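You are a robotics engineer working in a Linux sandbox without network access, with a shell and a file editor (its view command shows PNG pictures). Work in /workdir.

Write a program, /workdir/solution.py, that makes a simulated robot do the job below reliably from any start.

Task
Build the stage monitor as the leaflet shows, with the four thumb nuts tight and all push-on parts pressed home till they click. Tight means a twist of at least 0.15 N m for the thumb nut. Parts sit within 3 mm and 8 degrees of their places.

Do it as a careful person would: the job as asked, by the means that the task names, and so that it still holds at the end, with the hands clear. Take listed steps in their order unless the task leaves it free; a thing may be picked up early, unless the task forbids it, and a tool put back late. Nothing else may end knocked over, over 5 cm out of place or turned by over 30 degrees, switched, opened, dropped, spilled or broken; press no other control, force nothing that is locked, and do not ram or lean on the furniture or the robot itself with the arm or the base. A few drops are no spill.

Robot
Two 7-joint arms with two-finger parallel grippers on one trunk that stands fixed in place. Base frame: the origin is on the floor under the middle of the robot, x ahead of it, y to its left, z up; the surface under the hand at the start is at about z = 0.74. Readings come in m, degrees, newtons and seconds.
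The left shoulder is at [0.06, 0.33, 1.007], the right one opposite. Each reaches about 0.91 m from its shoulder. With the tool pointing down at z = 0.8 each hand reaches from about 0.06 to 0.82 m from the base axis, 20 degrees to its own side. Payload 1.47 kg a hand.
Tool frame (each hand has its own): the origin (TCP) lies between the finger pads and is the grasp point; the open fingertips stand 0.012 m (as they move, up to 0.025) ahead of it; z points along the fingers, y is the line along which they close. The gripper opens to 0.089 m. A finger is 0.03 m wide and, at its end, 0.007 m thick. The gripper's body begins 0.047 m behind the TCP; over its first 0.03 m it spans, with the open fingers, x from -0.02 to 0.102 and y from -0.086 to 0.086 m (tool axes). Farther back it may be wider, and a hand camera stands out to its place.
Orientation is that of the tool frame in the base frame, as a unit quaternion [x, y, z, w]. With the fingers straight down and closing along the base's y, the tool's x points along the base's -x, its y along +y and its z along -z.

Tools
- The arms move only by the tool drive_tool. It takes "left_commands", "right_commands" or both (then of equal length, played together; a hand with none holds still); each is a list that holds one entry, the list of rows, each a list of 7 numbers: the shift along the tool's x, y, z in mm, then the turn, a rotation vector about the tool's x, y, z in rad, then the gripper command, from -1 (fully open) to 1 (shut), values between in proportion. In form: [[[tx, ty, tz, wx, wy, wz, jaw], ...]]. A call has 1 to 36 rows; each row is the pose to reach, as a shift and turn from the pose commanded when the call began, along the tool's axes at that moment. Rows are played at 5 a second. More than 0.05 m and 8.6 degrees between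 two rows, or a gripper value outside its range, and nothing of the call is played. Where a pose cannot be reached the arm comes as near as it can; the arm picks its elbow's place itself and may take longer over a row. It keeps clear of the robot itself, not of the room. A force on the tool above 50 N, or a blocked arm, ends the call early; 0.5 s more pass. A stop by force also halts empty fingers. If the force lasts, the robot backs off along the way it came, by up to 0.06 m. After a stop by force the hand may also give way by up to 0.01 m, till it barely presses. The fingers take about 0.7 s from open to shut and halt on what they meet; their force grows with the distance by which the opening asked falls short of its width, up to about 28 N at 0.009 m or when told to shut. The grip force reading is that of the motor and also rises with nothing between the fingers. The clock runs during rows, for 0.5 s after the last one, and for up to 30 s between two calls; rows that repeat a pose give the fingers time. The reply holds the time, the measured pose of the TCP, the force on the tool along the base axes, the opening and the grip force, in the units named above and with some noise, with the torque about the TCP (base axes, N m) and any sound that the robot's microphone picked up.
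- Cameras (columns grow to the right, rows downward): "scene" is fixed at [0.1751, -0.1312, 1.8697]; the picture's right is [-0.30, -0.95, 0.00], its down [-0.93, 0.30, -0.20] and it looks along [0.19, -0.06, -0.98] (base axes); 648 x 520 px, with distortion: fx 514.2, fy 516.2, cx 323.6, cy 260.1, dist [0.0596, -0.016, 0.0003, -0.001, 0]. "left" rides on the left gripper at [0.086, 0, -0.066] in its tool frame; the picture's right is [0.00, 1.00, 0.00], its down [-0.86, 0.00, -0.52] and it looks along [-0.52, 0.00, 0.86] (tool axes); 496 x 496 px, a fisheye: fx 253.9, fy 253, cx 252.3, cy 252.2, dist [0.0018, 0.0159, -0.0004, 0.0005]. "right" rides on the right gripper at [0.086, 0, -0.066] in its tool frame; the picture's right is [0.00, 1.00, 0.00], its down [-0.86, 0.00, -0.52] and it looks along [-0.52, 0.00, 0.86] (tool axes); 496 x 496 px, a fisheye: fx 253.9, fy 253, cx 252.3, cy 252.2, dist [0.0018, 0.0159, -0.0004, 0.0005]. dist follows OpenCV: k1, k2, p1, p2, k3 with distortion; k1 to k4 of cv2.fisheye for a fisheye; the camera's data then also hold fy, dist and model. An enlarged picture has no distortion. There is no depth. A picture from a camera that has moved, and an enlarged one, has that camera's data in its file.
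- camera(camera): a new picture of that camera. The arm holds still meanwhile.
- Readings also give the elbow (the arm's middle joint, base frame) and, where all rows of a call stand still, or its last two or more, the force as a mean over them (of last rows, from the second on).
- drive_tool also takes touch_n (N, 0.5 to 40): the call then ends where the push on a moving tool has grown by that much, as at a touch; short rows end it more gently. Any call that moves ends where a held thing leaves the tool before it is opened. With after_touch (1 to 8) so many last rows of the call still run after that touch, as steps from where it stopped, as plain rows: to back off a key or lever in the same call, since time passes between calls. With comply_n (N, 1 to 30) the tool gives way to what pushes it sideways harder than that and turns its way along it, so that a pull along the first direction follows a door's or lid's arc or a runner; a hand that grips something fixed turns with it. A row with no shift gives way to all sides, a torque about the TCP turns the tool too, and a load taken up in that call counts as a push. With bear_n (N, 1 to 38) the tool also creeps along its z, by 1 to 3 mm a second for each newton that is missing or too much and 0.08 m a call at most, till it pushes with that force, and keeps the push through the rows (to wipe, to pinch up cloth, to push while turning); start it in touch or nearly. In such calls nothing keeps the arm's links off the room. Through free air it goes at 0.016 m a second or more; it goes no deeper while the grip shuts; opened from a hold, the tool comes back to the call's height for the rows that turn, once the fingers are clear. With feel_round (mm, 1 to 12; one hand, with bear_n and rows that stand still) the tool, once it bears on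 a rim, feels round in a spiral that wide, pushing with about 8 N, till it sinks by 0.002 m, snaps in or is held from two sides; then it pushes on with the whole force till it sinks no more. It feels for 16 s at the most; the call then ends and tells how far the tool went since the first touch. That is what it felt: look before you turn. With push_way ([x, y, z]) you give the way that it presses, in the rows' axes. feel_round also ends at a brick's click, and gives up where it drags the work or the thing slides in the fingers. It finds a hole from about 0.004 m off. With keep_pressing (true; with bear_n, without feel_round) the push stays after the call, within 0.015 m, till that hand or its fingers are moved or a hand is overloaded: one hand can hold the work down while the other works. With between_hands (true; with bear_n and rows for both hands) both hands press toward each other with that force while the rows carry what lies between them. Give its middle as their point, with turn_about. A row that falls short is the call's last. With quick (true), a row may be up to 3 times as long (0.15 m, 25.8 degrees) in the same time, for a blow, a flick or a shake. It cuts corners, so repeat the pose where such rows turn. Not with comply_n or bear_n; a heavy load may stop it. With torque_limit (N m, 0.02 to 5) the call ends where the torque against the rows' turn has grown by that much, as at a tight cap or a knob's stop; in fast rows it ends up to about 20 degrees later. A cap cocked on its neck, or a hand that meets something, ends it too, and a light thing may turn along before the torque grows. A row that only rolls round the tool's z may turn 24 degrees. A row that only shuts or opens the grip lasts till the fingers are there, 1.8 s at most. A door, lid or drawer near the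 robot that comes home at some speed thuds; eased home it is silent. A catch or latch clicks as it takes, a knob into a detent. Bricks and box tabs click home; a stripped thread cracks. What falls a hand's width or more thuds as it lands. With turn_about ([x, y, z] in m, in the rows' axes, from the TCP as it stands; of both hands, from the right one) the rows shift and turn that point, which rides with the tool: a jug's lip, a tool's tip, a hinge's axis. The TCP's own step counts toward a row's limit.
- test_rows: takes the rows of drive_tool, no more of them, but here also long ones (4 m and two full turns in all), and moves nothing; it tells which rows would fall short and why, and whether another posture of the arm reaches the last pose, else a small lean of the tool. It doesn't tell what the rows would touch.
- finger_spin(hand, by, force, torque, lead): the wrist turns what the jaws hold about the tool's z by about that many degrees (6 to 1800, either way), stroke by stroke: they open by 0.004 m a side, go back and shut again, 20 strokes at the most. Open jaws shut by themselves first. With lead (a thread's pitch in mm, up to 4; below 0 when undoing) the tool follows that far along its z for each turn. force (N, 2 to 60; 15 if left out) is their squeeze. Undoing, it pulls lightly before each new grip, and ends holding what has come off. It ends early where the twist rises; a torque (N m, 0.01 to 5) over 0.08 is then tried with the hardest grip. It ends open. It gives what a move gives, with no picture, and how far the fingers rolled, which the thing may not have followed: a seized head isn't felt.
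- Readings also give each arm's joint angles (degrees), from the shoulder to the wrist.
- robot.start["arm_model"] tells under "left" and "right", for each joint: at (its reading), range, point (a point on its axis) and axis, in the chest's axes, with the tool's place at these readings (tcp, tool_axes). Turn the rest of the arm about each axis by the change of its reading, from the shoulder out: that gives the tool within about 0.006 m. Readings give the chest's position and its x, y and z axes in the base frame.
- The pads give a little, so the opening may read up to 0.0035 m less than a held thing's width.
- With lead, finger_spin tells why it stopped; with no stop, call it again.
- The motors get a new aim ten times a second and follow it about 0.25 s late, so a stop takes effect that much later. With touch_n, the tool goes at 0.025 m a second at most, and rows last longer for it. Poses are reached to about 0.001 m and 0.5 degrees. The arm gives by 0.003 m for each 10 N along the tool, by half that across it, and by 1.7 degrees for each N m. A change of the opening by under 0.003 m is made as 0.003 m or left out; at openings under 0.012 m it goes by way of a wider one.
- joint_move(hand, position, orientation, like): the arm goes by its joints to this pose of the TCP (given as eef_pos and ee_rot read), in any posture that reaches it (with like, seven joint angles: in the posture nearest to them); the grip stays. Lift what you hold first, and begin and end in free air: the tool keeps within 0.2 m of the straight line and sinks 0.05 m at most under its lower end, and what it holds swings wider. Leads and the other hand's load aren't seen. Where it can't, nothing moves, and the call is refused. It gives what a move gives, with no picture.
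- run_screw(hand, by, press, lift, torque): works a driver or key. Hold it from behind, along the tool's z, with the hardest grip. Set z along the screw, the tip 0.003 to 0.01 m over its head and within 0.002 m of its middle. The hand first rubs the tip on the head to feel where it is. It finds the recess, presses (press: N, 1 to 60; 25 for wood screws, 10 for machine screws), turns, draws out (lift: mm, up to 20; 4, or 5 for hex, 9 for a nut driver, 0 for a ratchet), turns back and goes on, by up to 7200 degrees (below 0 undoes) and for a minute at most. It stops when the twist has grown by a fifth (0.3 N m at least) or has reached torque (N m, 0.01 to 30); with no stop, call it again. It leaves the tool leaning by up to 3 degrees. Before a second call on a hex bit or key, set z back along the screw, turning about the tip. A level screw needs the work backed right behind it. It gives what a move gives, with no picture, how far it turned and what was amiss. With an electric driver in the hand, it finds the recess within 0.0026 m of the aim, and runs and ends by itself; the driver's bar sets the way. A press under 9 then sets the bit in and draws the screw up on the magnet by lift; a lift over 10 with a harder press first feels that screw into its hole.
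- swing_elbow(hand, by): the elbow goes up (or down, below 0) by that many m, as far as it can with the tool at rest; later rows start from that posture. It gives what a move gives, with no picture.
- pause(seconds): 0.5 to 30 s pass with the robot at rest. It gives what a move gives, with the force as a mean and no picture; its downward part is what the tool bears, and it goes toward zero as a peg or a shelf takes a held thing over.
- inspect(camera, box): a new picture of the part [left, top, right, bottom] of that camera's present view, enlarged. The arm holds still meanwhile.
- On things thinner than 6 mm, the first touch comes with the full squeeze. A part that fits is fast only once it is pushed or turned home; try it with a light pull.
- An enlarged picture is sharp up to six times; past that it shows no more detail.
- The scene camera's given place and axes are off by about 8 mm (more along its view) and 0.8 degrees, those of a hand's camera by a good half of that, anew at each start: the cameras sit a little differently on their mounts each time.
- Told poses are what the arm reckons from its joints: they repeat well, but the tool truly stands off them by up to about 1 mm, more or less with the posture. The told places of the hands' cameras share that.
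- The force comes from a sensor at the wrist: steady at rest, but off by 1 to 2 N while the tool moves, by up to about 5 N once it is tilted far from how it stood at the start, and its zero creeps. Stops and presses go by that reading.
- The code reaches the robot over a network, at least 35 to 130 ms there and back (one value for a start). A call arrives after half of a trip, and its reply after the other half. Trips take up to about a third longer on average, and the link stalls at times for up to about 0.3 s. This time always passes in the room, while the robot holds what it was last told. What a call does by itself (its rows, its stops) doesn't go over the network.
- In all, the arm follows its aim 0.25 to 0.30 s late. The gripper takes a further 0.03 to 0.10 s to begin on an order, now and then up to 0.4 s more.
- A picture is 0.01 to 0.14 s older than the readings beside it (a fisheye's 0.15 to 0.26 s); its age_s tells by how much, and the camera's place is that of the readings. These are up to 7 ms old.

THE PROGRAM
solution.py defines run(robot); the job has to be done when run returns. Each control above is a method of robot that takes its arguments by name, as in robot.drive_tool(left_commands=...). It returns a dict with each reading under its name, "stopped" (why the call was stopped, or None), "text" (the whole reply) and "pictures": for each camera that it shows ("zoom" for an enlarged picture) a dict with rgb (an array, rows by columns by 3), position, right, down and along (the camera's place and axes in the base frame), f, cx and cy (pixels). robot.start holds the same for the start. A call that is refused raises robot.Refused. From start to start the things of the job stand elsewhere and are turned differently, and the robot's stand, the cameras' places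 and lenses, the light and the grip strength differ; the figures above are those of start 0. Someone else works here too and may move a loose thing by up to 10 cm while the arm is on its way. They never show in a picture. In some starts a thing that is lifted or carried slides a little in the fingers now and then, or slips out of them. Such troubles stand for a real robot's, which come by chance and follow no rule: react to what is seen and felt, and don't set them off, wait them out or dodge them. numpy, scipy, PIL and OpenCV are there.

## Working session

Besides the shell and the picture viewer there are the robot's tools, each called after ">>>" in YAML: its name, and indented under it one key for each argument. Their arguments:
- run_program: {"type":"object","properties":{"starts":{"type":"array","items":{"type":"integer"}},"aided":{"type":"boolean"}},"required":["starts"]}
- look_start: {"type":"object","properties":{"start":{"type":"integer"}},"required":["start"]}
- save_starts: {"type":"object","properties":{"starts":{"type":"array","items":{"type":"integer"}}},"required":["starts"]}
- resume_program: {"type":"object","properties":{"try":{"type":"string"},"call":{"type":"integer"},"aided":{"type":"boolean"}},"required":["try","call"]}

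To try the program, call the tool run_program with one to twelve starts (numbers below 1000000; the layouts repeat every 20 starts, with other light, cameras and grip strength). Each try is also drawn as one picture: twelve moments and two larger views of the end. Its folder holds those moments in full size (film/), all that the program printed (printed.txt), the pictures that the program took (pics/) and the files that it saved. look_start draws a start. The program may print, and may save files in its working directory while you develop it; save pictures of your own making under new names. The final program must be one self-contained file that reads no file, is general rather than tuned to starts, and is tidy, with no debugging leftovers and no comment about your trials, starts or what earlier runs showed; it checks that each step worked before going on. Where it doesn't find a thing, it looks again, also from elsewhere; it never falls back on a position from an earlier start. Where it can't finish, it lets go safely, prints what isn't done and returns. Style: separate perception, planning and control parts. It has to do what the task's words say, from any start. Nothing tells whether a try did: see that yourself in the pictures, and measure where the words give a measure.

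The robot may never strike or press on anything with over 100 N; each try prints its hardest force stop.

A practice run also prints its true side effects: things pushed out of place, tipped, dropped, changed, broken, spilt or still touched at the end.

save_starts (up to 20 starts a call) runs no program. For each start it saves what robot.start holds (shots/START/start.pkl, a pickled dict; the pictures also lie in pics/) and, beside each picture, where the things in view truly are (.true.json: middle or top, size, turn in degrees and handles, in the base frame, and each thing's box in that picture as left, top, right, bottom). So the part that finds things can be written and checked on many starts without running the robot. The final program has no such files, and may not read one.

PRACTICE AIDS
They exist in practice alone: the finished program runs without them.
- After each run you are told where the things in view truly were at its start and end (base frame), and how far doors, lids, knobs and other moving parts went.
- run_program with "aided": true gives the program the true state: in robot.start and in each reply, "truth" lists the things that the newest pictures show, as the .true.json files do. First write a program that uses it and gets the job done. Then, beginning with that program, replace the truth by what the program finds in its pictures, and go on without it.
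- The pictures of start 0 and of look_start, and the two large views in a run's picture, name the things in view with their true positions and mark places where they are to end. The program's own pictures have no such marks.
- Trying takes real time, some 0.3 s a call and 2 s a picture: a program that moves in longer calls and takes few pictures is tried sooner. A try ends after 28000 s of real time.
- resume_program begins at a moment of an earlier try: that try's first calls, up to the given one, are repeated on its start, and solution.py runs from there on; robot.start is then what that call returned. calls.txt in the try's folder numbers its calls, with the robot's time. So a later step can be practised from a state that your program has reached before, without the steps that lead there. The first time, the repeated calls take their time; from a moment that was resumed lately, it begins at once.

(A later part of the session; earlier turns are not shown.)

>>> run_program:
  starts: [60,62,63,64,68,69,71,72,73,74,75,78]
  aided: true

```text
start 60: the program ran to its end; ended at 1899 s after 855 calls; force stops 0; side effects: none; picture: runs/019_start60/film.png
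truly, at the start (base frame, m): woofer gasket middle [0.36, 0.139, 0.755], turned -88.0 degrees; yellow-cone woofer middle [0.542, 0.184, 0.782], turned 74.0 degrees; dome tweeter middle [0.537, -0.445, 0.763], turned -90.0 degrees; port tube middle [0.561, -0.535, 0.764], turned -94.0 degrees; port tube middle [0.546, -0.609, 0.764], turned 167.0 degrees; thumb nut middle [0.416, -0.473, 0.751], turned -49.0 degrees; thumb nut middle [0.297, -0.553, 0.751], turned -41.0 degrees; thumb nut middle [0.372, -0.562, 0.751], turned 29.0 degrees; thumb nut middle [0.495, -0.547, 0.751], turned -12.0 degrees; tweeter horn middle [0.39, -0.67, 0.752], turned -9.0 degrees; guard bar middle [0.435, 0.063, 0.751], turned 113.0 degrees; guard bar middle [0.485, 0.002, 0.771], turned -88.0 degrees; rubber bumper middle [0.31, -0.43, 0.753], turned -90.0 degrees; rubber bumper middle [0.31, -0.486, 0.753], turned -90.0 degrees; rubber bumper middle [0.425, -0.563, 0.753], turned 146.0 degrees; rubber bumper middle [0.28, -0.621, 0.753], turned -123.0 degrees
truly, at the end (base frame, m): woofer gasket middle [0.441, -0.139, 0.842], turned 178.0 degrees; yellow-cone woofer middle [0.441, -0.138, 0.836], turned -2.0 degrees; dome tweeter middle [0.438, -0.261, 0.838], turned -47.0 degrees; port tube middle [0.375, -0.281, 0.82], turned -108.0 degrees; port tube middle [0.499, -0.284, 0.82], turned -47.0 degrees; thumb nut middle [0.395, -0.183, 0.854], turned 31.0 degrees; thumb nut middle [0.485, -0.185, 0.854], turned -38.0 degrees; thumb nut middle [0.397, -0.092, 0.854], turned 153.0 degrees; thumb nut middle [0.488, -0.095, 0.854], turned 80.0 degrees; tweeter horn middle [0.438, -0.261, 0.852], turned -9.0 degrees; guard bar middle [0.442, -0.116, 0.852], turned -92.0 degrees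; guard bar middle [0.441, -0.162, 0.852], turned -92.0 degrees; rubber bumper middle [0.364, -0.064, 0.848], turned -76.0 degrees; rubber bumper middle [0.515, -0.337, 0.848], turned -31.0 degrees; rubber bumper middle [0.357, -0.332, 0.848], turned 143.0 degrees; rubber bumper middle [0.522, -0.069, 0.848], turned -95.0 degrees

start 62: the program ran to its end; ended at 2367 s after 1137 calls; force stops 0; side effects: none; picture: runs/019_start62/film.png
truly, at the start (base frame, m): woofer gasket middle [0.344, 0.143, 0.755], turned -89.0 degrees; yellow-cone woofer middle [0.496, 0.145, 0.782], turned -89.0 degrees; dome tweeter middle [0.537, -0.445, 0.763], turned -90.0 degrees; port tube middle [0.482, -0.487, 0.763], turned -33.0 degrees; port tube middle [0.537, -0.6, 0.774], turned -90.0 degrees; thumb nut middle [0.38, -0.43, 0.751], turned -90.0 degrees; thumb nut middle [0.312, -0.532, 0.751], turned 14.0 degrees; thumb nut middle [0.416, -0.625, 0.751], turned 155.0 degrees; thumb nut middle [0.44, -0.519, 0.751], turned -137.0 degrees; tweeter horn middle [0.455, -0.445, 0.757], turned -90.0 degrees; guard bar middle [0.507, 0.237, 0.752], turned 91.0 degrees; guard bar middle [0.466, 0.004, 0.771], turned -89.0 degrees; rubber bumper middle [0.322, -0.443, 0.753], turned -134.0 degrees; rubber bumper middle [0.31, -0.486, 0.753], turned -90.0 degrees; rubber bumper middle [0.449, -0.566, 0.753], turned 157.0 degrees; rubber bumper middle [0.487, -0.612, 0.753], turned -119.0 degrees
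truly, at the end (base frame, m): woofer gasket middle [0.44, -0.146, 0.842], turned -180.0 degrees; yellow-cone woofer middle [0.439, -0.147, 0.836], turned -90.0 degrees; dome tweeter middle [0.44, -0.268, 0.838], turned -120.0 degrees; port tube middle [0.502, -0.29, 0.82], turned -135.0 degrees; port tube middle [0.378, -0.29, 0.82], turned -15.0 degrees; thumb nut middle [0.484, -0.1, 0.854], turned -7.0 degrees; thumb nut middle [0.394, -0.101, 0.854], turned 82.0 degrees; thumb nut middle [0.485, -0.191, 0.854], turned -109.0 degrees; thumb nut middle [0.394, -0.192, 0.854], turned -132.0 degrees; tweeter horn middle [0.44, -0.268, 0.852], turned -46.0 degrees; guard bar middle [0.439, -0.123, 0.852], turned -90.0 degrees; guard bar middle [0.439, -0.169, 0.852], turned -90.0 degrees; rubber bumper middle [0.518, -0.073, 0.848], turned -104.0 degrees; rubber bumper middle [0.52, -0.341, 0.848], turned -28.0 degrees; rubber bumper middle [0.362, -0.343, 0.848], turned 144.0 degrees; rubber bumper middle [0.36, -0.075, 0.848], turned 0.0 degrees

start 63: the program ran to its end; ended at 1882 s after 842 calls; force stops 0; side effects: none; picture: runs/019_start63/film.png
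truly, at the start (base frame, m): woofer gasket middle [0.41, 0.151, 0.755], turned -94.0 degrees; yellow-cone woofer middle [0.561, 0.142, 0.782], turned -94.0 degrees; dome tweeter middle [0.587, -0.445, 0.763], turned -90.0 degrees; port tube middle [0.603, -0.529, 0.764], turned 153.0 degrees; port tube middle [0.587, -0.6, 0.774], turned -90.0 degrees; thumb nut middle [0.43, -0.43, 0.751], turned -90.0 degrees; thumb nut middle [0.43, -0.486, 0.751], turned -90.0 degrees; thumb nut middle [0.457, -0.551, 0.751], turned 100.0 degrees; thumb nut middle [0.43, -0.598, 0.751], turned -90.0 degrees; tweeter horn middle [0.482, -0.456, 0.757], turned -91.0 degrees; guard bar middle [0.524, 0.046, 0.771], turned -94.0 degrees; guard bar middle [0.522, 0.004, 0.771], turned -94.0 degrees; rubber bumper middle [0.455, -0.667, 0.748], turned -13.0 degrees; rubber bumper middle [0.375, -0.472, 0.753], turned -41.0 degrees; rubber bumper middle [0.402, -0.547, 0.753], turned 3.0 degrees; rubber bumper middle [0.357, -0.566, 0.753], turned 10.0 degrees
truly, at the end (base frame, m): woofer gasket middle [0.483, -0.147, 0.842], turned -90.0 degrees; yellow-cone woofer middle [0.483, -0.146, 0.836], turned -90.0 degrees; dome tweeter middle [0.484, -0.268, 0.838], turned -90.0 degrees; port tube middle [0.546, -0.289, 0.82], turned 125.0 degrees; port tube middle [0.422, -0.29, 0.82], turned -106.0 degrees; thumb nut middle [0.528, -0.191, 0.854], turned -100.0 degrees; thumb nut middle [0.438, -0.191, 0.854], turned -26.0 degrees; thumb nut middle [0.528, -0.1, 0.854], turned -161.0 degrees; thumb nut middle [0.437, -0.101, 0.854], turned 17.0 degrees; tweeter horn middle [0.484, -0.268, 0.852], turned -90.0 degrees; guard bar middle [0.483, -0.123, 0.852], turned -90.0 degrees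; guard bar middle [0.483, -0.169, 0.852], turned -90.0 degrees; rubber bumper middle [0.561, -0.073, 0.848], turned 61.0 degrees; rubber bumper middle [0.403, -0.074, 0.848], turned -17.0 degrees; rubber bumper middle [0.405, -0.342, 0.848], turned 4.0 degrees; rubber bumper middle [0.563, -0.341, 0.848], turned 85.0 degrees

start 64: the program ran to its end; ended at 1887 s after 850 calls; force stops 0; side effects: none; picture: runs/019_start64/film.png
truly, at the start (base frame, m): woofer gasket middle [0.357, 0.09, 0.755], turned -90.0 degrees; yellow-cone woofer middle [0.525, 0.106, 0.782], turned 92.0 degrees; dome tweeter middle [0.537, -0.495, 0.763], turned -90.0 degrees; port tube middle [0.562, -0.565, 0.764], turned -81.0 degrees; port tube middle [0.537, -0.65, 0.774], turned -90.0 degrees; thumb nut middle [0.38, -0.48, 0.751], turned -90.0 degrees; thumb nut middle [0.596, -0.644, 0.746], turned 164.0 degrees; thumb nut middle [0.426, -0.557, 0.751], turned 90.0 degrees; thumb nut middle [0.393, -0.675, 0.751], turned -121.0 degrees; tweeter horn middle [0.455, -0.495, 0.757], turned -90.0 degrees; guard bar middle [0.478, -0.008, 0.771], turned -90.0 degrees; guard bar middle [0.478, -0.05, 0.771], turned -90.0 degrees; rubber bumper middle [0.341, -0.488, 0.753], turned 50.0 degrees; rubber bumper middle [0.31, -0.536, 0.753], turned -90.0 degrees; rubber bumper middle [0.28, -0.58, 0.753], turned 106.0 degrees; rubber bumper middle [0.328, -0.668, 0.753], turned -77.0 degrees
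truly, at the end (base frame, m): woofer gasket middle [0.425, -0.199, 0.842], turned -94.0 degrees; yellow-cone woofer middle [0.426, -0.198, 0.836], turned 85.0 degrees; dome tweeter middle [0.418, -0.32, 0.838], turned -50.0 degrees; port tube middle [0.478, -0.347, 0.82], turned -70.0 degrees; port tube middle [0.354, -0.338, 0.82], turned -20.0 degrees; thumb nut middle [0.474, -0.157, 0.854], turned -13.0 degrees; thumb nut middle [0.384, -0.15, 0.854], turned 161.0 degrees; thumb nut middle [0.378, -0.241, 0.854], turned 174.0 degrees; thumb nut middle [0.468, -0.247, 0.854], turned -35.0 degrees; tweeter horn middle [0.417, -0.32, 0.852], turned -49.0 degrees; guard bar middle [0.428, -0.176, 0.852], turned -94.0 degrees; guard bar middle [0.424, -0.222, 0.852], turned -94.0 degrees; rubber bumper middle [0.491, -0.4, 0.848], turned 46.0 degrees; rubber bumper middle [0.333, -0.389, 0.848], turned -64.0 degrees; rubber bumper middle [0.352, -0.121, 0.848], turned 176.0 degrees; rubber bumper middle [0.51, -0.133, 0.848], turned 56.0 degrees

start 68: the program ran to its end; ended at 2057 s after 924 calls; force stops 1, the hardest at 52 N; side effects: none; picture: runs/019_start68/film.png
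truly, at the start (base frame, m): woofer gasket middle [0.353, 0.188, 0.755], turned -89.0 degrees; yellow-cone woofer middle [0.518, 0.217, 0.782], turned 101.0 degrees; dome tweeter middle [0.537, -0.395, 0.763], turned -90.0 degrees; port tube middle [0.537, -0.475, 0.774], turned -90.0 degrees; port tube middle [0.537, -0.55, 0.774], turned -90.0 degrees; thumb nut middle [0.462, -0.62, 0.746], turned -89.0 degrees; thumb nut middle [0.598, -0.536, 0.746], turned 53.0 degrees; thumb nut middle [0.312, -0.57, 0.751], turned -172.0 degrees; thumb nut middle [0.41, -0.54, 0.751], turned 129.0 degrees; tweeter horn middle [0.455, -0.395, 0.757], turned -90.0 degrees; guard bar middle [0.477, 0.093, 0.771], turned -89.0 degrees; guard bar middle [0.478, 0.051, 0.771], turned -89.0 degrees; rubber bumper middle [0.34, -0.386, 0.753], turned -148.0 degrees; rubber bumper middle [0.387, -0.4, 0.753], turned 146.0 degrees; rubber bumper middle [0.484, -0.575, 0.753], turned 93.0 degrees; rubber bumper middle [0.486, -0.46, 0.753], turned 48.0 degrees
truly, at the end (base frame, m): woofer gasket middle [0.438, -0.098, 0.842], turned -90.0 degrees; yellow-cone woofer middle [0.437, -0.097, 0.836], turned 90.0 degrees; dome tweeter middle [0.437, -0.22, 0.838], turned -45.0 degrees; port tube middle [0.499, -0.242, 0.82], turned -46.0 degrees; port tube middle [0.375, -0.242, 0.82], turned -89.0 degrees; thumb nut middle [0.392, -0.143, 0.854], turned -85.0 degrees; thumb nut middle [0.482, -0.143, 0.854], turned 57.0 degrees; thumb nut middle [0.392, -0.052, 0.854], turned -18.0 degrees; thumb nut middle [0.482, -0.052, 0.854], turned -138.0 degrees; tweeter horn middle [0.437, -0.22, 0.852], turned -45.0 degrees; guard bar middle [0.437, -0.121, 0.852], turned -90.0 degrees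; guard bar middle [0.437, -0.075, 0.852], turned -90.0 degrees; rubber bumper middle [0.516, -0.026, 0.848], turned -149.0 degrees; rubber bumper middle [0.516, -0.294, 0.848], turned 160.0 degrees; rubber bumper middle [0.355, -0.042, 0.848], turned 165.0 degrees; rubber bumper middle [0.358, -0.294, 0.848], turned 33.0 degrees

start 69: the program ran to its end; ended at 1865 s after 813 calls; force stops 0; side effects: none; picture: runs/019_start69/film.png
truly, at the start (base frame, m): woofer gasket middle [0.474, 0.153, 0.755], turned -94.0 degrees; yellow-cone woofer middle [0.626, 0.144, 0.782], turned -94.0 degrees; dome tweeter middle [0.637, -0.445, 0.763], turned -90.0 degrees; port tube middle [0.637, -0.525, 0.774], turned -90.0 degrees; port tube middle [0.609, -0.604, 0.764], turned 148.0 degrees; thumb nut middle [0.496, -0.671, 0.746], turned 59.0 degrees; thumb nut middle [0.38, -0.544, 0.751], turned 144.0 degrees; thumb nut middle [0.517, -0.539, 0.751], turned -145.0 degrees; thumb nut middle [0.476, -0.513, 0.751], turned -7.0 degrees; tweeter horn middle [0.555, -0.445, 0.757], turned -90.0 degrees; guard bar middle [0.589, 0.048, 0.771], turned -94.0 degrees; guard bar middle [0.586, 0.006, 0.771], turned -94.0 degrees; rubber bumper middle [0.41, -0.485, 0.753], turned -143.0 degrees; rubber bumper middle [0.405, -0.669, 0.748], turned -90.0 degrees; rubber bumper middle [0.423, -0.543, 0.753], turned -157.0 degrees; rubber bumper middle [0.41, -0.598, 0.753], turned -90.0 degrees
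truly, at the end (base frame, m): woofer gasket middle [0.543, -0.137, 0.842], turned -92.0 degrees; yellow-cone woofer middle [0.542, -0.139, 0.836], turned -92.0 degrees; dome tweeter middle [0.539, -0.26, 0.838], turned -91.0 degrees; port tube middle [0.476, -0.28, 0.82], turned -107.0 degrees; port tube middle [0.6, -0.284, 0.82], turned -79.0 degrees; thumb nut middle [0.498, -0.092, 0.854], turned 57.0 degrees; thumb nut middle [0.586, -0.185, 0.854], turned -139.0 degrees; thumb nut middle [0.589, -0.094, 0.854], turned -62.0 degrees; thumb nut middle [0.495, -0.182, 0.854], turned 67.0 degrees; tweeter horn middle [0.538, -0.26, 0.852], turned -77.0 degrees; guard bar middle [0.541, -0.161, 0.852], turned -92.0 degrees; guard bar middle [0.543, -0.115, 0.852], turned -92.0 degrees; rubber bumper middle [0.457, -0.332, 0.848], turned -98.0 degrees; rubber bumper middle [0.465, -0.064, 0.848], turned -77.0 degrees; rubber bumper middle [0.615, -0.337, 0.848], turned -98.0 degrees; rubber bumper middle [0.623, -0.069, 0.848], turned 27.0 degrees

start 71: the program ran to its end; ended at 1947 s after 860 calls; force stops 2, the hardest at 51 N; side effects: none; picture: runs/019_start71/film.png
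truly, at the start (base frame, m): woofer gasket middle [0.349, 0.21, 0.755], turned -96.0 degrees; yellow-cone woofer middle [0.5, 0.195, 0.782], turned -96.0 degrees; dome tweeter middle [0.537, -0.395, 0.763], turned -90.0 degrees; port tube middle [0.544, -0.49, 0.764], turned 5.0 degrees; port tube middle [0.537, -0.55, 0.774], turned -90.0 degrees; thumb nut middle [0.285, -0.431, 0.751], turned -80.0 degrees; thumb nut middle [0.386, -0.505, 0.751], turned -118.0 degrees; thumb nut middle [0.333, -0.532, 0.751], turned -57.0 degrees; thumb nut middle [0.488, -0.498, 0.751], turned 123.0 degrees; tweeter horn middle [0.386, -0.406, 0.757], turned 21.0 degrees; guard bar middle [0.46, 0.101, 0.771], turned -96.0 degrees; guard bar middle [0.456, 0.059, 0.771], turned -96.0 degrees; rubber bumper middle [0.305, -0.39, 0.753], turned 90.0 degrees; rubber bumper middle [0.337, -0.616, 0.748], turned -87.0 degrees; rubber bumper middle [0.331, -0.474, 0.753], turned 73.0 degrees; rubber bumper middle [0.433, -0.504, 0.753], turned -21.0 degrees
truly, at the end (base frame, m): woofer gasket middle [0.437, -0.094, 0.842], turned -179.0 degrees; yellow-cone woofer middle [0.437, -0.095, 0.836], turned -89.0 degrees; dome tweeter middle [0.439, -0.216, 0.838], turned -75.0 degrees; port tube middle [0.501, -0.238, 0.82], turned 139.0 degrees; port tube middle [0.377, -0.239, 0.82], turned -74.0 degrees; thumb nut middle [0.483, -0.139, 0.854], turned -92.0 degrees; thumb nut middle [0.482, -0.048, 0.854], turned -126.0 degrees; thumb nut middle [0.391, -0.05, 0.854], turned -54.0 degrees; thumb nut middle [0.392, -0.14, 0.854], turned -152.0 degrees; tweeter horn middle [0.439, -0.216, 0.852], turned 23.0 degrees; guard bar middle [0.437, -0.071, 0.852], turned -89.0 degrees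; guard bar middle [0.437, -0.117, 0.852], turned -89.0 degrees; rubber bumper middle [0.357, -0.023, 0.848], turned 90.0 degrees; rubber bumper middle [0.518, -0.289, 0.848], turned -87.0 degrees; rubber bumper middle [0.515, -0.021, 0.848], turned 73.0 degrees; rubber bumper middle [0.361, -0.291, 0.848], turned -21.0 degrees

start 72: the program ran to its end; ended at 1828 s after 823 calls; force stops 1, the hardest at 50 N; side effects: none; picture: runs/019_start72/film.png
truly, at the start (base frame, m): woofer gasket middle [0.347, 0.154, 0.755], turned -94.0 degrees; yellow-cone woofer middle [0.509, 0.172, 0.782], turned -173.0 degrees; dome tweeter middle [0.537, -0.445, 0.763], turned -90.0 degrees; port tube middle [0.537, -0.525, 0.774], turned -90.0 degrees; port tube middle [0.537, -0.6, 0.774], turned -90.0 degrees; thumb nut middle [0.329, -0.67, 0.746], turned -136.0 degrees; thumb nut middle [0.475, -0.545, 0.751], turned -83.0 degrees; thumb nut middle [0.282, -0.506, 0.751], turned 14.0 degrees; thumb nut middle [0.371, -0.571, 0.751], turned -38.0 degrees; tweeter horn middle [0.455, -0.445, 0.757], turned -90.0 degrees; guard bar middle [0.461, 0.047, 0.771], turned -94.0 degrees; guard bar middle [0.458, 0.005, 0.771], turned -94.0 degrees; rubber bumper middle [0.31, -0.43, 0.753], turned -90.0 degrees; rubber bumper middle [0.322, -0.469, 0.753], turned 135.0 degrees; rubber bumper middle [0.31, -0.542, 0.753], turned -90.0 degrees; rubber bumper middle [0.386, -0.485, 0.753], turned -179.0 degrees
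truly, at the end (base frame, m): woofer gasket middle [0.437, -0.145, 0.842], turned -180.0 degrees; yellow-cone woofer middle [0.438, -0.145, 0.836], turned -180.0 degrees; dome tweeter middle [0.437, -0.268, 0.838], turned -45.0 degrees; port tube middle [0.499, -0.289, 0.82], turned -85.0 degrees; port tube middle [0.375, -0.29, 0.82], turned -91.0 degrees; thumb nut middle [0.392, -0.1, 0.854], turned 17.0 degrees; thumb nut middle [0.392, -0.191, 0.854], turned 3.0 degrees; thumb nut middle [0.482, -0.191, 0.854], turned 0.0 degrees; thumb nut middle [0.482, -0.1, 0.854], turned 76.0 degrees; tweeter horn middle [0.437, -0.268, 0.852], turned -45.0 degrees; guard bar middle [0.437, -0.123, 0.852], turned -90.0 degrees; guard bar middle [0.437, -0.169, 0.852], turned -90.0 degrees; rubber bumper middle [0.358, -0.074, 0.848], turned -91.0 degrees; rubber bumper middle [0.516, -0.073, 0.848], turned 180.0 degrees; rubber bumper middle [0.516, -0.341, 0.848], turned -45.0 degrees; rubber bumper middle [0.358, -0.342, 0.848], turned -164.0 degrees

start 73: the program ran to its end; ended at 1835 s after 786 calls; force stops 1, the hardest at 54 N; side effects: none; picture: runs/019_start73/film.png
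truly, at the start (base frame, m): woofer gasket middle [0.367, 0.05, 0.755], turned -94.0 degrees; yellow-cone woofer middle [0.55, 0.046, 0.782], turned -172.0 degrees; dome tweeter middle [0.537, -0.545, 0.763], turned -90.0 degrees; port tube middle [0.534, -0.648, 0.763], turned -163.0 degrees; port tube middle [0.546, -0.712, 0.764], turned -82.0 degrees; thumb nut middle [0.37, -0.528, 0.751], turned -104.0 degrees; thumb nut middle [0.363, -0.596, 0.751], turned -88.0 degrees; thumb nut middle [0.419, -0.643, 0.751], turned 176.0 degrees; thumb nut middle [0.285, -0.719, 0.751], turned -83.0 degrees; tweeter horn middle [0.454, -0.567, 0.757], turned -105.0 degrees; guard bar middle [0.481, -0.057, 0.771], turned -94.0 degrees; guard bar middle [0.477, -0.098, 0.771], turned -94.0 degrees; rubber bumper middle [0.31, -0.53, 0.753], turned -90.0 degrees; rubber bumper middle [0.319, -0.772, 0.748], turned -60.0 degrees; rubber bumper middle [0.31, -0.642, 0.753], turned -90.0 degrees; rubber bumper middle [0.377, -0.658, 0.753], turned 161.0 degrees
truly, at the end (base frame, m): woofer gasket middle [0.441, -0.244, 0.842], turned -90.0 degrees; yellow-cone woofer middle [0.441, -0.242, 0.836], turned 180.0 degrees; dome tweeter middle [0.441, -0.364, 0.838], turned -46.0 degrees; port tube middle [0.379, -0.387, 0.82], turned 165.0 degrees; port tube middle [0.503, -0.387, 0.82], turned 67.0 degrees; thumb nut middle [0.396, -0.288, 0.854], turned -43.0 degrees; thumb nut middle [0.396, -0.197, 0.854], turned 22.0 degrees; thumb nut middle [0.487, -0.198, 0.854], turned -122.0 degrees; thumb nut middle [0.486, -0.288, 0.854], turned 23.0 degrees; tweeter horn middle [0.441, -0.365, 0.852], turned -105.0 degrees; guard bar middle [0.441, -0.266, 0.852], turned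 -90.0 degrees; guard bar middle [0.441, -0.22, 0.852], turned -90.0 degrees; rubber bumper middle [0.362, -0.171, 0.848], turned -60.0 degrees; rubber bumper middle [0.52, -0.171, 0.848], turned -61.0 degrees; rubber bumper middle [0.362, -0.439, 0.848], turned -75.0 degrees; rubber bumper middle [0.52, -0.439, 0.848], turned 161.0 degrees

start 74: the program ran to its end; ended at 1985 s after 856 calls; force stops 0; side effects: none; picture: runs/019_start74/film.png
truly, at the start (base frame, m): woofer gasket middle [0.347, 0.144, 0.755], turned -88.0 degrees; yellow-cone woofer middle [0.502, 0.168, 0.782], turned 24.0 degrees; dome tweeter middle [0.537, -0.445, 0.763], turned -90.0 degrees; port tube middle [0.518, -0.537, 0.764], turned -179.0 degrees; port tube middle [0.537, -0.6, 0.774], turned -90.0 degrees; thumb nut middle [0.38, -0.43, 0.751], turned -90.0 degrees; thumb nut middle [0.38, -0.486, 0.751], turned -90.0 degrees; thumb nut middle [0.353, -0.537, 0.751], turned 165.0 degrees; thumb nut middle [0.351, -0.623, 0.751], turned 119.0 degrees; tweeter horn middle [0.468, -0.458, 0.757], turned 175.0 degrees; guard bar middle [0.471, 0.05, 0.771], turned -88.0 degrees; guard bar middle [0.472, 0.008, 0.771], turned -88.0 degrees; rubber bumper middle [0.31, -0.43, 0.753], turned -90.0 degrees; rubber bumper middle [0.477, -0.671, 0.748], turned 174.0 degrees; rubber bumper middle [0.373, -0.577, 0.753], turned 65.0 degrees; rubber bumper middle [0.31, -0.598, 0.753], turned -90.0 degrees
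truly, at the end (base frame, m): woofer gasket middle [0.439, -0.144, 0.842], turned -179.0 degrees; yellow-cone woofer middle [0.44, -0.145, 0.836], turned 1.0 degrees; dome tweeter middle [0.441, -0.266, 0.838], turned -45.0 degrees; port tube middle [0.503, -0.288, 0.82], turned 145.0 degrees; port tube middle [0.379, -0.289, 0.82], turned -14.0 degrees; thumb nut middle [0.394, -0.1, 0.854], turned -13.0 degrees; thumb nut middle [0.395, -0.19, 0.854], turned -68.0 degrees; thumb nut middle [0.485, -0.099, 0.854], turned 174.0 degrees; thumb nut middle [0.486, -0.189, 0.854], turned -148.0 degrees; tweeter horn middle [0.441, -0.266, 0.852], turned -141.0 degrees; guard bar middle [0.44, -0.121, 0.852], turned -89.0 degrees; guard bar middle [0.44, -0.167, 0.852], turned -89.0 degrees; rubber bumper middle [0.36, -0.073, 0.848], turned -75.0 degrees; rubber bumper middle [0.521, -0.34, 0.848], turned -111.0 degrees; rubber bumper middle [0.363, -0.341, 0.848], turned 81.0 degrees; rubber bumper middle [0.518, -0.072, 0.848], turned 61.0 degrees

start 75: the program ran to its end; ended at 1879 s after 855 calls; force stops 0; side effects: none; picture: runs/019_start75/film.png
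truly, at the start (base frame, m): woofer gasket middle [0.343, 0.06, 0.755], turned -95.0 degrees; yellow-cone woofer middle [0.495, 0.048, 0.782], turned -95.0 degrees; dome tweeter middle [0.537, -0.545, 0.763], turned -90.0 degrees; port tube middle [0.639, -0.735, 0.759], turned -18.0 degrees; port tube middle [0.496, -0.721, 0.767], turned 93.0 degrees; thumb nut middle [0.367, -0.536, 0.751], turned 142.0 degrees; thumb nut middle [0.414, -0.725, 0.751], turned -23.0 degrees; thumb nut middle [0.398, -0.669, 0.751], turned -104.0 degrees; thumb nut middle [0.347, -0.711, 0.751], turned -69.0 degrees; tweeter horn middle [0.455, -0.545, 0.757], turned -90.0 degrees; guard bar middle [0.456, -0.047, 0.771], turned -95.0 degrees; guard bar middle [0.453, -0.089, 0.771], turned -95.0 degrees; rubber bumper middle [0.301, -0.56, 0.753], turned 160.0 degrees; rubber bumper middle [0.344, -0.579, 0.753], turned -25.0 degrees; rubber bumper middle [0.342, -0.65, 0.753], turned -152.0 degrees; rubber bumper middle [0.41, -0.614, 0.753], turned -112.0 degrees
truly, at the end (base frame, m): woofer gasket middle [0.438, -0.242, 0.842], turned -90.0 degrees; yellow-cone woofer middle [0.439, -0.241, 0.836], turned -90.0 degrees; dome tweeter middle [0.439, -0.364, 0.838], turned -89.0 degrees; port tube middle [0.5, -0.386, 0.82], turned 42.0 degrees; port tube middle [0.376, -0.385, 0.82], turned -24.0 degrees; thumb nut middle [0.393, -0.287, 0.854], turned 161.0 degrees; thumb nut middle [0.484, -0.287, 0.854], turned 72.0 degrees; thumb nut middle [0.484, -0.196, 0.854], turned 8.0 degrees; thumb nut middle [0.393, -0.196, 0.854], turned 55.0 degrees; tweeter horn middle [0.438, -0.364, 0.852], turned -90.0 degrees; guard bar middle [0.438, -0.219, 0.852], turned -90.0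 degrees; guard bar middle [0.438, -0.265, 0.852], turned -90.0 degrees; rubber bumper middle [0.359, -0.169, 0.848], turned -109.0 degrees; rubber bumper middle [0.359, -0.437, 0.848], turned -8.0 degrees; rubber bumper middle [0.517, -0.17, 0.848], turned -18.0 degrees; rubber bumper middle [0.517, -0.438, 0.848], turned -67.0 degrees

start 78: the program ran to its end; ended at 2024 s after 916 calls; force stops 0; side effects: none; picture: runs/019_start78/film.png
truly, at the start (base frame, m): woofer gasket middle [0.393, 0.082, 0.755], turned -90.0 degrees; yellow-cone woofer middle [0.563, 0.091, 0.782], turned 44.0 degrees; dome tweeter middle [0.587, -0.495, 0.763], turned -90.0 degrees; port tube middle [0.597, -0.555, 0.764], turned 142.0 degrees; port tube middle [0.563, -0.642, 0.764], turned 10.0 degrees; thumb nut middle [0.427, -0.522, 0.751], turned -50.0 degrees; thumb nut middle [0.647, -0.638, 0.746], turned -172.0 degrees; thumb nut middle [0.398, -0.58, 0.751], turned 38.0 degrees; thumb nut middle [0.459, -0.638, 0.751], turned -117.0 degrees; tweeter horn middle [0.505, -0.495, 0.757], turned -90.0 degrees; guard bar middle [0.514, -0.015, 0.771], turned -90.0 degrees; guard bar middle [0.515, -0.057, 0.771], turned -90.0 degrees; rubber bumper middle [0.383, -0.478, 0.753], turned -130.0 degrees; rubber bumper middle [0.339, -0.514, 0.753], turned -65.0 degrees; rubber bumper middle [0.331, -0.595, 0.753], turned -161.0 degrees; rubber bumper middle [0.61, -0.648, 0.753], turned -1.0 degrees
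truly, at the end (base frame, m): woofer gasket middle [0.484, -0.191, 0.842], turned -179.0 degrees; yellow-cone woofer middle [0.485, -0.19, 0.836], turned 0.0 degrees; dome tweeter middle [0.486, -0.313, 0.838], turned -90.0 degrees; port tube middle [0.548, -0.334, 0.82], turned 132.0 degrees; port tube middle [0.424, -0.335, 0.82], turned 60.0 degrees; thumb nut middle [0.439, -0.236, 0.854], turned 18.0 degrees; thumb nut middle [0.53, -0.235, 0.854], turned -168.0 degrees; thumb nut middle [0.529, -0.145, 0.854], turned 140.0 degrees; thumb nut middle [0.439, -0.146, 0.854], turned -8.0 degrees; tweeter horn middle [0.486, -0.313, 0.852], turned -89.0 degrees; guard bar middle [0.485, -0.214, 0.852], turned -89.0 degrees; guard bar middle [0.484, -0.168, 0.852], turned -89.0 degrees; rubber bumper middle [0.407, -0.387, 0.848], turned -116.0 degrees; rubber bumper middle [0.563, -0.118, 0.848], turned -52.0 degrees; rubber bumper middle [0.405, -0.12, 0.848], turned -14.0 degrees; rubber bumper middle [0.565, -0.386, 0.848], turned 45.0 degrees
```

```bash
cd /workdir; for s in 60 62 63 64 68 69 71 72 73 74 75 78; do echo "== $s $(grep -a '^# wall' runs/019_start$s/log.txt)"; grep -a -E "^# (>>|REFUSED|SETDOWN|Trace)" runs/019_start$s/log.txt | cut -c1-200; done
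```

```text
== 60 # wall 3546 sim 1899 calls 855
# SETDOWN [333.8 -580.8 752.9]
== 62 # wall 3972 sim 2366 calls 1137
# >> woofer: the left hand's move ended early: stopped in row 7 (left hand): the held thing left the tool; the commanded pose is now the measured one
# >> tweeter: it is no longer where it was
# >> tweeter: it is no longer where it was
# >> fuse: it is no longer where it was
# >> fuse: it is no longer where it was
# >> fuse: it is no longer where it was
# >> bumper: it is no longer where it was
# >> bumper: it is no longer where it was
# >> bumper: it is no longer where it was
# >> bumper: it is not to be seen in its seat
== 63 # wall 3632 sim 1882 calls 842
# >> port tube: it is no longer where it was
# >> bumper: it is no longer where it was
== 64 # wall 3690 sim 1886 calls 850
# >> thumb nut: it is no longer where it was
== 68 # wall 3931 sim 2057 calls 924
# >> guard bar: the fingertips do not find it
# >> bumper: the cabinet is not where it was
# SETDOWN [484.4 -574.9 744.9]
# >> bumper: the cabinet is not where it was
# SETDOWN [485.0 -576.9 750.1]
# >> bumper: it is not to be seen in its seat
# >> bumper: the fingers met something on the way down
# >> Not done: the bumper at (-79, 134) mm on the cabinet is not fitted.
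== 69 # wall 3404 sim 1865 calls 813
# SETDOWN [506.1 -498.2 752.9]
== 71 # wall 3775 sim 1947 calls 860
# >> port tube: it is no longer where it was
# >> guard bar: the fingertips do not find it
# SETDOWN [485.1 -409.8 752.9]
== 72 # wall 3475 sim 1827 calls 823
# >> fuse: it is no longer where it was
# >> bumper: it is not to be seen in its seat
# >> bumper: it is not to be seen in its seat
== 73 # wall 3464 sim 1834 calls 786
# >> fuse: it is not to be seen in its seat
== 74 # wall 3591 sim 1984 calls 856
# >> port tube: it is no longer where it was
# SETDOWN [459.4 -547.5 760.8]
== 75 # wall 3750 sim 1878 calls 855
# >> port tube: it is no longer where it was
# SETDOWN [457.1 -544.8 753.0]
== 78 # wall 3784 sim 2024 calls 916
# SETDOWN [421.6 -573.5 752.9]
# >> bumper: the cabinet is not where it was
# SETDOWN [339.4 -514.5 744.8]
```

```bash
cd /workdir; awk '/==== bumper \(-79, 134/{f=1} f' runs/019_start68/log.txt | cut -c1-220 | head -90
```

```text
# ==== bumper (-79, 134, 0) call 754 t 1784
# PICK r [484 -575 753] t0 c2.9(g2.4 p0.0 u0.3) gap32 h-45/-31 t0/0 lift0.0
755 1786 r drive p [519.5, -24.0, 944.3] h-1 t0 F [0, 0, 0] gap 32.1   
756 1789 r joint p [488.4, -576.6, 944.3] h-45 t0 F [0, 1, 0] gap 32.1   
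757 1790 r pause p [488.3, -576.6, 944.3] h-45 t0 F [0, 1, 0] gap 32.1 {'seconds': 0.5}  
# sight bumper [759] s0.94 [-0.8 0.3 -0.1] [0.0 0.1 0.1] at [483.6 -574.6 752.7] t0
760 1794 r drive p [486.4, -577.2, 827.9] h-45 t0 F [0, 1, 0] gap 32.1   
761 1796 r drive p [486.3, -577.2, 797.7] h-45 t0 F [0, 1, 0] gap 32.1 {'touch_n': 8}  
762 1797 r pause p [486.4, -577.3, 797.9] h-45 t0 F [0, 0, 0] gap 32.1 {'seconds': 0.5}  
# sight bumper [759, 764] s0.67 [0.2 0.5 0.0] [0.0 0.0 0.0] at [483.8 -574.2 752.8] t0
765 1799 r drive p [486.4, -577.1, 777.9] h-45 t0 F [0, 1, 0] gap 32.1 {'touch_n': 5}  
#    feel 5 short -0.0 side [-0.2 -0.1] 
766 1800 r drive p [486.4, -577.2, 778.1] h-45 t0 F [0, 0, 1] gap 19.2   
767 1806 r drive p [365.3, -23.4, 918.2] h-31 t0 F [0, 1, 0] gap 18.8   
768 1808 r drive p [364.8, -24.2, 887.6] h-31 t0 F [0, 0, 0] gap 21.1 {'touch_n': 8}  
769 1809 r pause p [365.0, -24.2, 887.9] h-31 t0 F [0, 1, 0] gap 21.1 {'seconds': 0.5}  
# sight_cabinet cabinet [770] s0.38 [-0.3 0.2 0.1] [0.0 0.0 -0.0] at [438.5 -156.7 798.6] t0
# sight_cabinet cabinet [770] s0.40 [-0.1 0.5 0.0] [0.0 0.0 -0.2] at [438.4 -156.6 798.5] t0
# >> bumper: the cabinet is not where it was
# SETDOWN [484.4 -574.9 744.9]
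771 1815 r drive p [487.3, -577.9, 820.2] h-45 t0 F [0, 1, 0] gap 21.1   
772 1817 r drive p [487.2, -577.9, 790.5] h-45 t0 F [0, 1, 0] gap 21.1 {'touch_n': 8}  
773 1819 r drive p [487.7, -578.1, 786.4] h-45 t0 F [0, 0, 1] gap 21.1 {'touch_n': 4} TOUCH 
#    feel 4 short 12.2 side [0.7 -0.3] T
# LETGO bumper [485 -575 761] t0 s1.00 above aim -87.1
774 1820 r drive p [487.6, -578.1, 786.3] h-45 t0 F [0, 0, 1] gap 32.1   
775 1822 r drive p [487.4, -577.9, 826.3] h-45 t0 F [0, 1, 1] gap 32.1 {'touch_n': 15}  
776 1825 r drive p [487.0, -577.8, 945.1] h-45 t0 F [0, 1, 0] gap 32.1   
777 1829 r joint p [483.9, -256.7, 1103.1] h-180 t8 F [0, 1, 0] gap 32.1   
778 1830 r pause p [483.9, -256.9, 1102.7] h180 t8 F [0, 1, 0] gap 32.1 {'seconds': 0.5}  
# sight_cabinet cabinet [779] s0.11 [0.1 -0.0 -0.0] [0.0 0.0 0.0] at [440.1 -166.0 798.5] t0
# sight_cabinet cabinet [779] s0.49 [-2.9 0.2 -0.2] [0.0 0.0 2.3] at [437.1 -165.8 798.3] t0
# ==== bumper (-79, 134, 0) call 779 t 1830
780 1843 r joint p [505.3, -574.8, 995.4] h-180 t0 F [0, 1, 0] gap 32.1   
781 1844 r pause p [505.4, -574.6, 995.4] h-180 t0 F [0, 1, 0] gap 32.1 {'seconds': 0.5}  
789 1849 r joint p [504.6, -575.3, 955.4] h-180 t0 F [0, 0, 0] gap 32.1   
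790 1850 r pause p [504.9, -575.7, 954.8] h-180 t0 F [0, 1, 0] gap 32.1 {'seconds': 0.5}  
793 1856 r joint p [474.8, -592.8, 955.1] h60 t0 F [0, 0, 0] gap 32.1   
794 1857 r pause p [474.8, -592.9, 955.1] h60 t0 F [0, 1, 0] gap 32.1 {'seconds': 0.5}  
797 1861 r joint p [474.6, -558.5, 955.2] h-60 t0 F [0, 0, 0] gap 32.1   
798 1862 r pause p [474.6, -558.6, 955.2] h-60 t0 F [0, 1, 0] gap 32.1 {'seconds': 0.5}  
# study bumper [484 -576 758] t44 s0.94 [792, 796, 800] -> bumper [485 -574 758] t22 s0.94 2.3s
# admit bumper [485 -574 758] t22 s0.94
# search [0.49 -0.58 0.74] 7s missing [] weak []
# PICK r [485 -574 758] t22 c2.6(g1.5 p0.5 u0.5) gap32 h-78/-31 t22/0 lift0.0
801 1866 r drive p [474.6, -558.6, 955.2] h-60 t0 F [0, 1, 0] gap 32.1   
802 1867 r joint p [487.9, -576.6, 950.6] h-78 t21 F [0, 0, 0] gap 32.1   
803 1868 r pause p [487.8, -576.7, 950.4] h-78 t21 F [0, 1, 0] gap 32.1 {'seconds': 0.5}  
# sight bumper [805] s0.94 [-0.2 0.3 -0.1] [0.6 0.4 -0.2] at [484.9 -573.6 757.5] t21
806 1872 r drive p [487.1, -576.3, 835.6] h-78 t22 F [0, 0, 0] gap 32.1   
807 1874 r drive p [487.3, -576.3, 805.6] h-78 t22 F [0, 1, 0] gap 32.1 {'touch_n': 8}  
808 1875 r pause p [487.4, -576.4, 805.9] h-78 t22 F [0, 0, 0] gap 32.1 {'seconds': 0.5}  
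# sight bumper [805, 810] s0.88 [0.2 -0.0 0.2] [0.7 -0.1 -0.1] at [485.1 -573.7 757.7] t20
811 1878 r drive p [488.0, -576.1, 780.5] h-78 t22 F [0, 1, 0] gap 32.1 {'touch_n': 5}  
#    feel 5 short -0.1 side [0.4 0.1] 
812 1879 r drive p [488.0, -576.1, 780.5] h-78 t22 F [0, 1, 0] gap 18.8   
813 1884 r drive p [368.6, -36.2, 912.8] h-31 t1 F [0, 1, 0] gap 18.8   
814 1886 r drive p [368.9, -36.3, 882.9] h-31 t1 F [0, 1, 0] gap 21.1 {'touch_n': 8}  
815 1887 r pause p [369.1, -36.2, 883.2] h-31 t1 F [0, 1, 0] gap 21.6 {'seconds': 0.5}  
# sight_cabinet cabinet [816] s0.02 [-0.0 0.0 0.0] [0.0 0.0 0.0] at [437.1 -165.8 798.5] t0
# sight_cabinet cabinet [816] s0.23 [1.7 -0.0 -0.0] [0.0 0.0 -0.2] at [438.5 -166.0 798.5] t0
# >> bumper: the cabinet is not where it was
# SETDOWN [485.0 -576.9 750.1]
817 1893 r drive p [487.4, -575.9, 822.4] h-78 t23 F [0, 0, 0] gap 21.6   
818 1895 r drive p [487.4, -575.7, 792.6] h-78 t23 F [0, 1, 0] gap 21.1 {'touch_n': 8}  
819 1897 r drive p [487.9, -575.3, 780.7] h-78 t23 F [0, 0, 0] gap 21.1 {'touch_n': 4} TOUCH 
#    feel 4 short 4.2 side [0.4 0.6] T
# LETGO bumper [486 -573 758] t22 s1.00 above aim -89.5
820 1898 r drive p [488.0, -575.3, 780.7] h-78 t23 F [-1, 1, 0] gap 32.3   
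821 1901 r drive p [488.3, -575.1, 820.7] h-78 t23 F [-1, 0, 0] gap 32.3 {'touch_n': 15}  
822 1904 r drive p [487.8, -574.7, 949.8] h-78 t23 F [0, 1, 0] gap 32.3   
823 1909 r joint p [484.1, -256.6, 1103.3] h-180 t8 F [0, 1, 0] gap 32.3   
824 1910 r pause p [484.1, -256.8, 1103.1] h180 t8 F [0, 1, 0] gap 32.3 {'seconds': 0.5}  
# sight_cabinet cabinet [825] s0.10 [-0.1 -0.0 -0.0] [0.0 0.0 0.0] at [439.9 -166.0 798.5] t0
# sight_cabinet cabinet [825] s0.67 [-2.7 -5.3 -0.2] [0.0 0.0 2.3] at [437.3 -171.3 798.3] t0
# ==== bumper (-79, 134, 0) call 825 t 1910
826 1922 r joint p [506.0, -573.7, 994.8] h180 t0 F [0, 1, 1] gap 32.3   
827 1923 r pause p [506.1, -573.3, 995.1] h180 t0 F [0, 1, 0] gap 32.3 {'seconds': 0.5}  
835 1929 r joint p [504.5, -575.5, 954.6] h180 t0 F [0, 1, 0] gap 32.3   
836 1930 r pause p [504.7, -575.5, 955.0] h180 t0 F [0, 1, 0] gap 32.3 {'seconds': 0.5}  
839 1936 r joint p [475.2, -593.3, 955.3] h60 t0 F [0, 1, 0] gap 32.3   
840 1937 r pause p [475.3, -593.3, 955.2] h60 t0 F [0, 1, 0] gap 32.3 {'seconds': 0.5}  
843 1940 r joint p [475.1, -558.5, 954.3] h-60 t0 F [0, 1, 0] gap 32.3   
844 1941 r pause p [475.1, -558.4, 955.0] h-60 t0 F [0, 1, 1] gap 32.3 {'seconds': 0.5}  
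# study bumper [485 -576 758] t44 s0.95 [838, 842, 846] -> bumper [486 -574 758] t22 s0.94 2.0s
# admit bumper [486 -574 758] t22 s0.94
# search [0.49 -0.57 0.74] 6s missing [] weak []
# PICK r [486 -574 758] t22 c2.6(g0.8 p1.3 u0.3) gap32 h107/164 t22/0 lift0.0
847 1945 r drive p [475.1, -558.4, 955.0] h-60 t0 F [0, 1, 0] gap 32.3   
848 1948 r joint p [488.6, -573.2, 950.6] h107 t22 F [0, 1, 0] gap 32.3   
```

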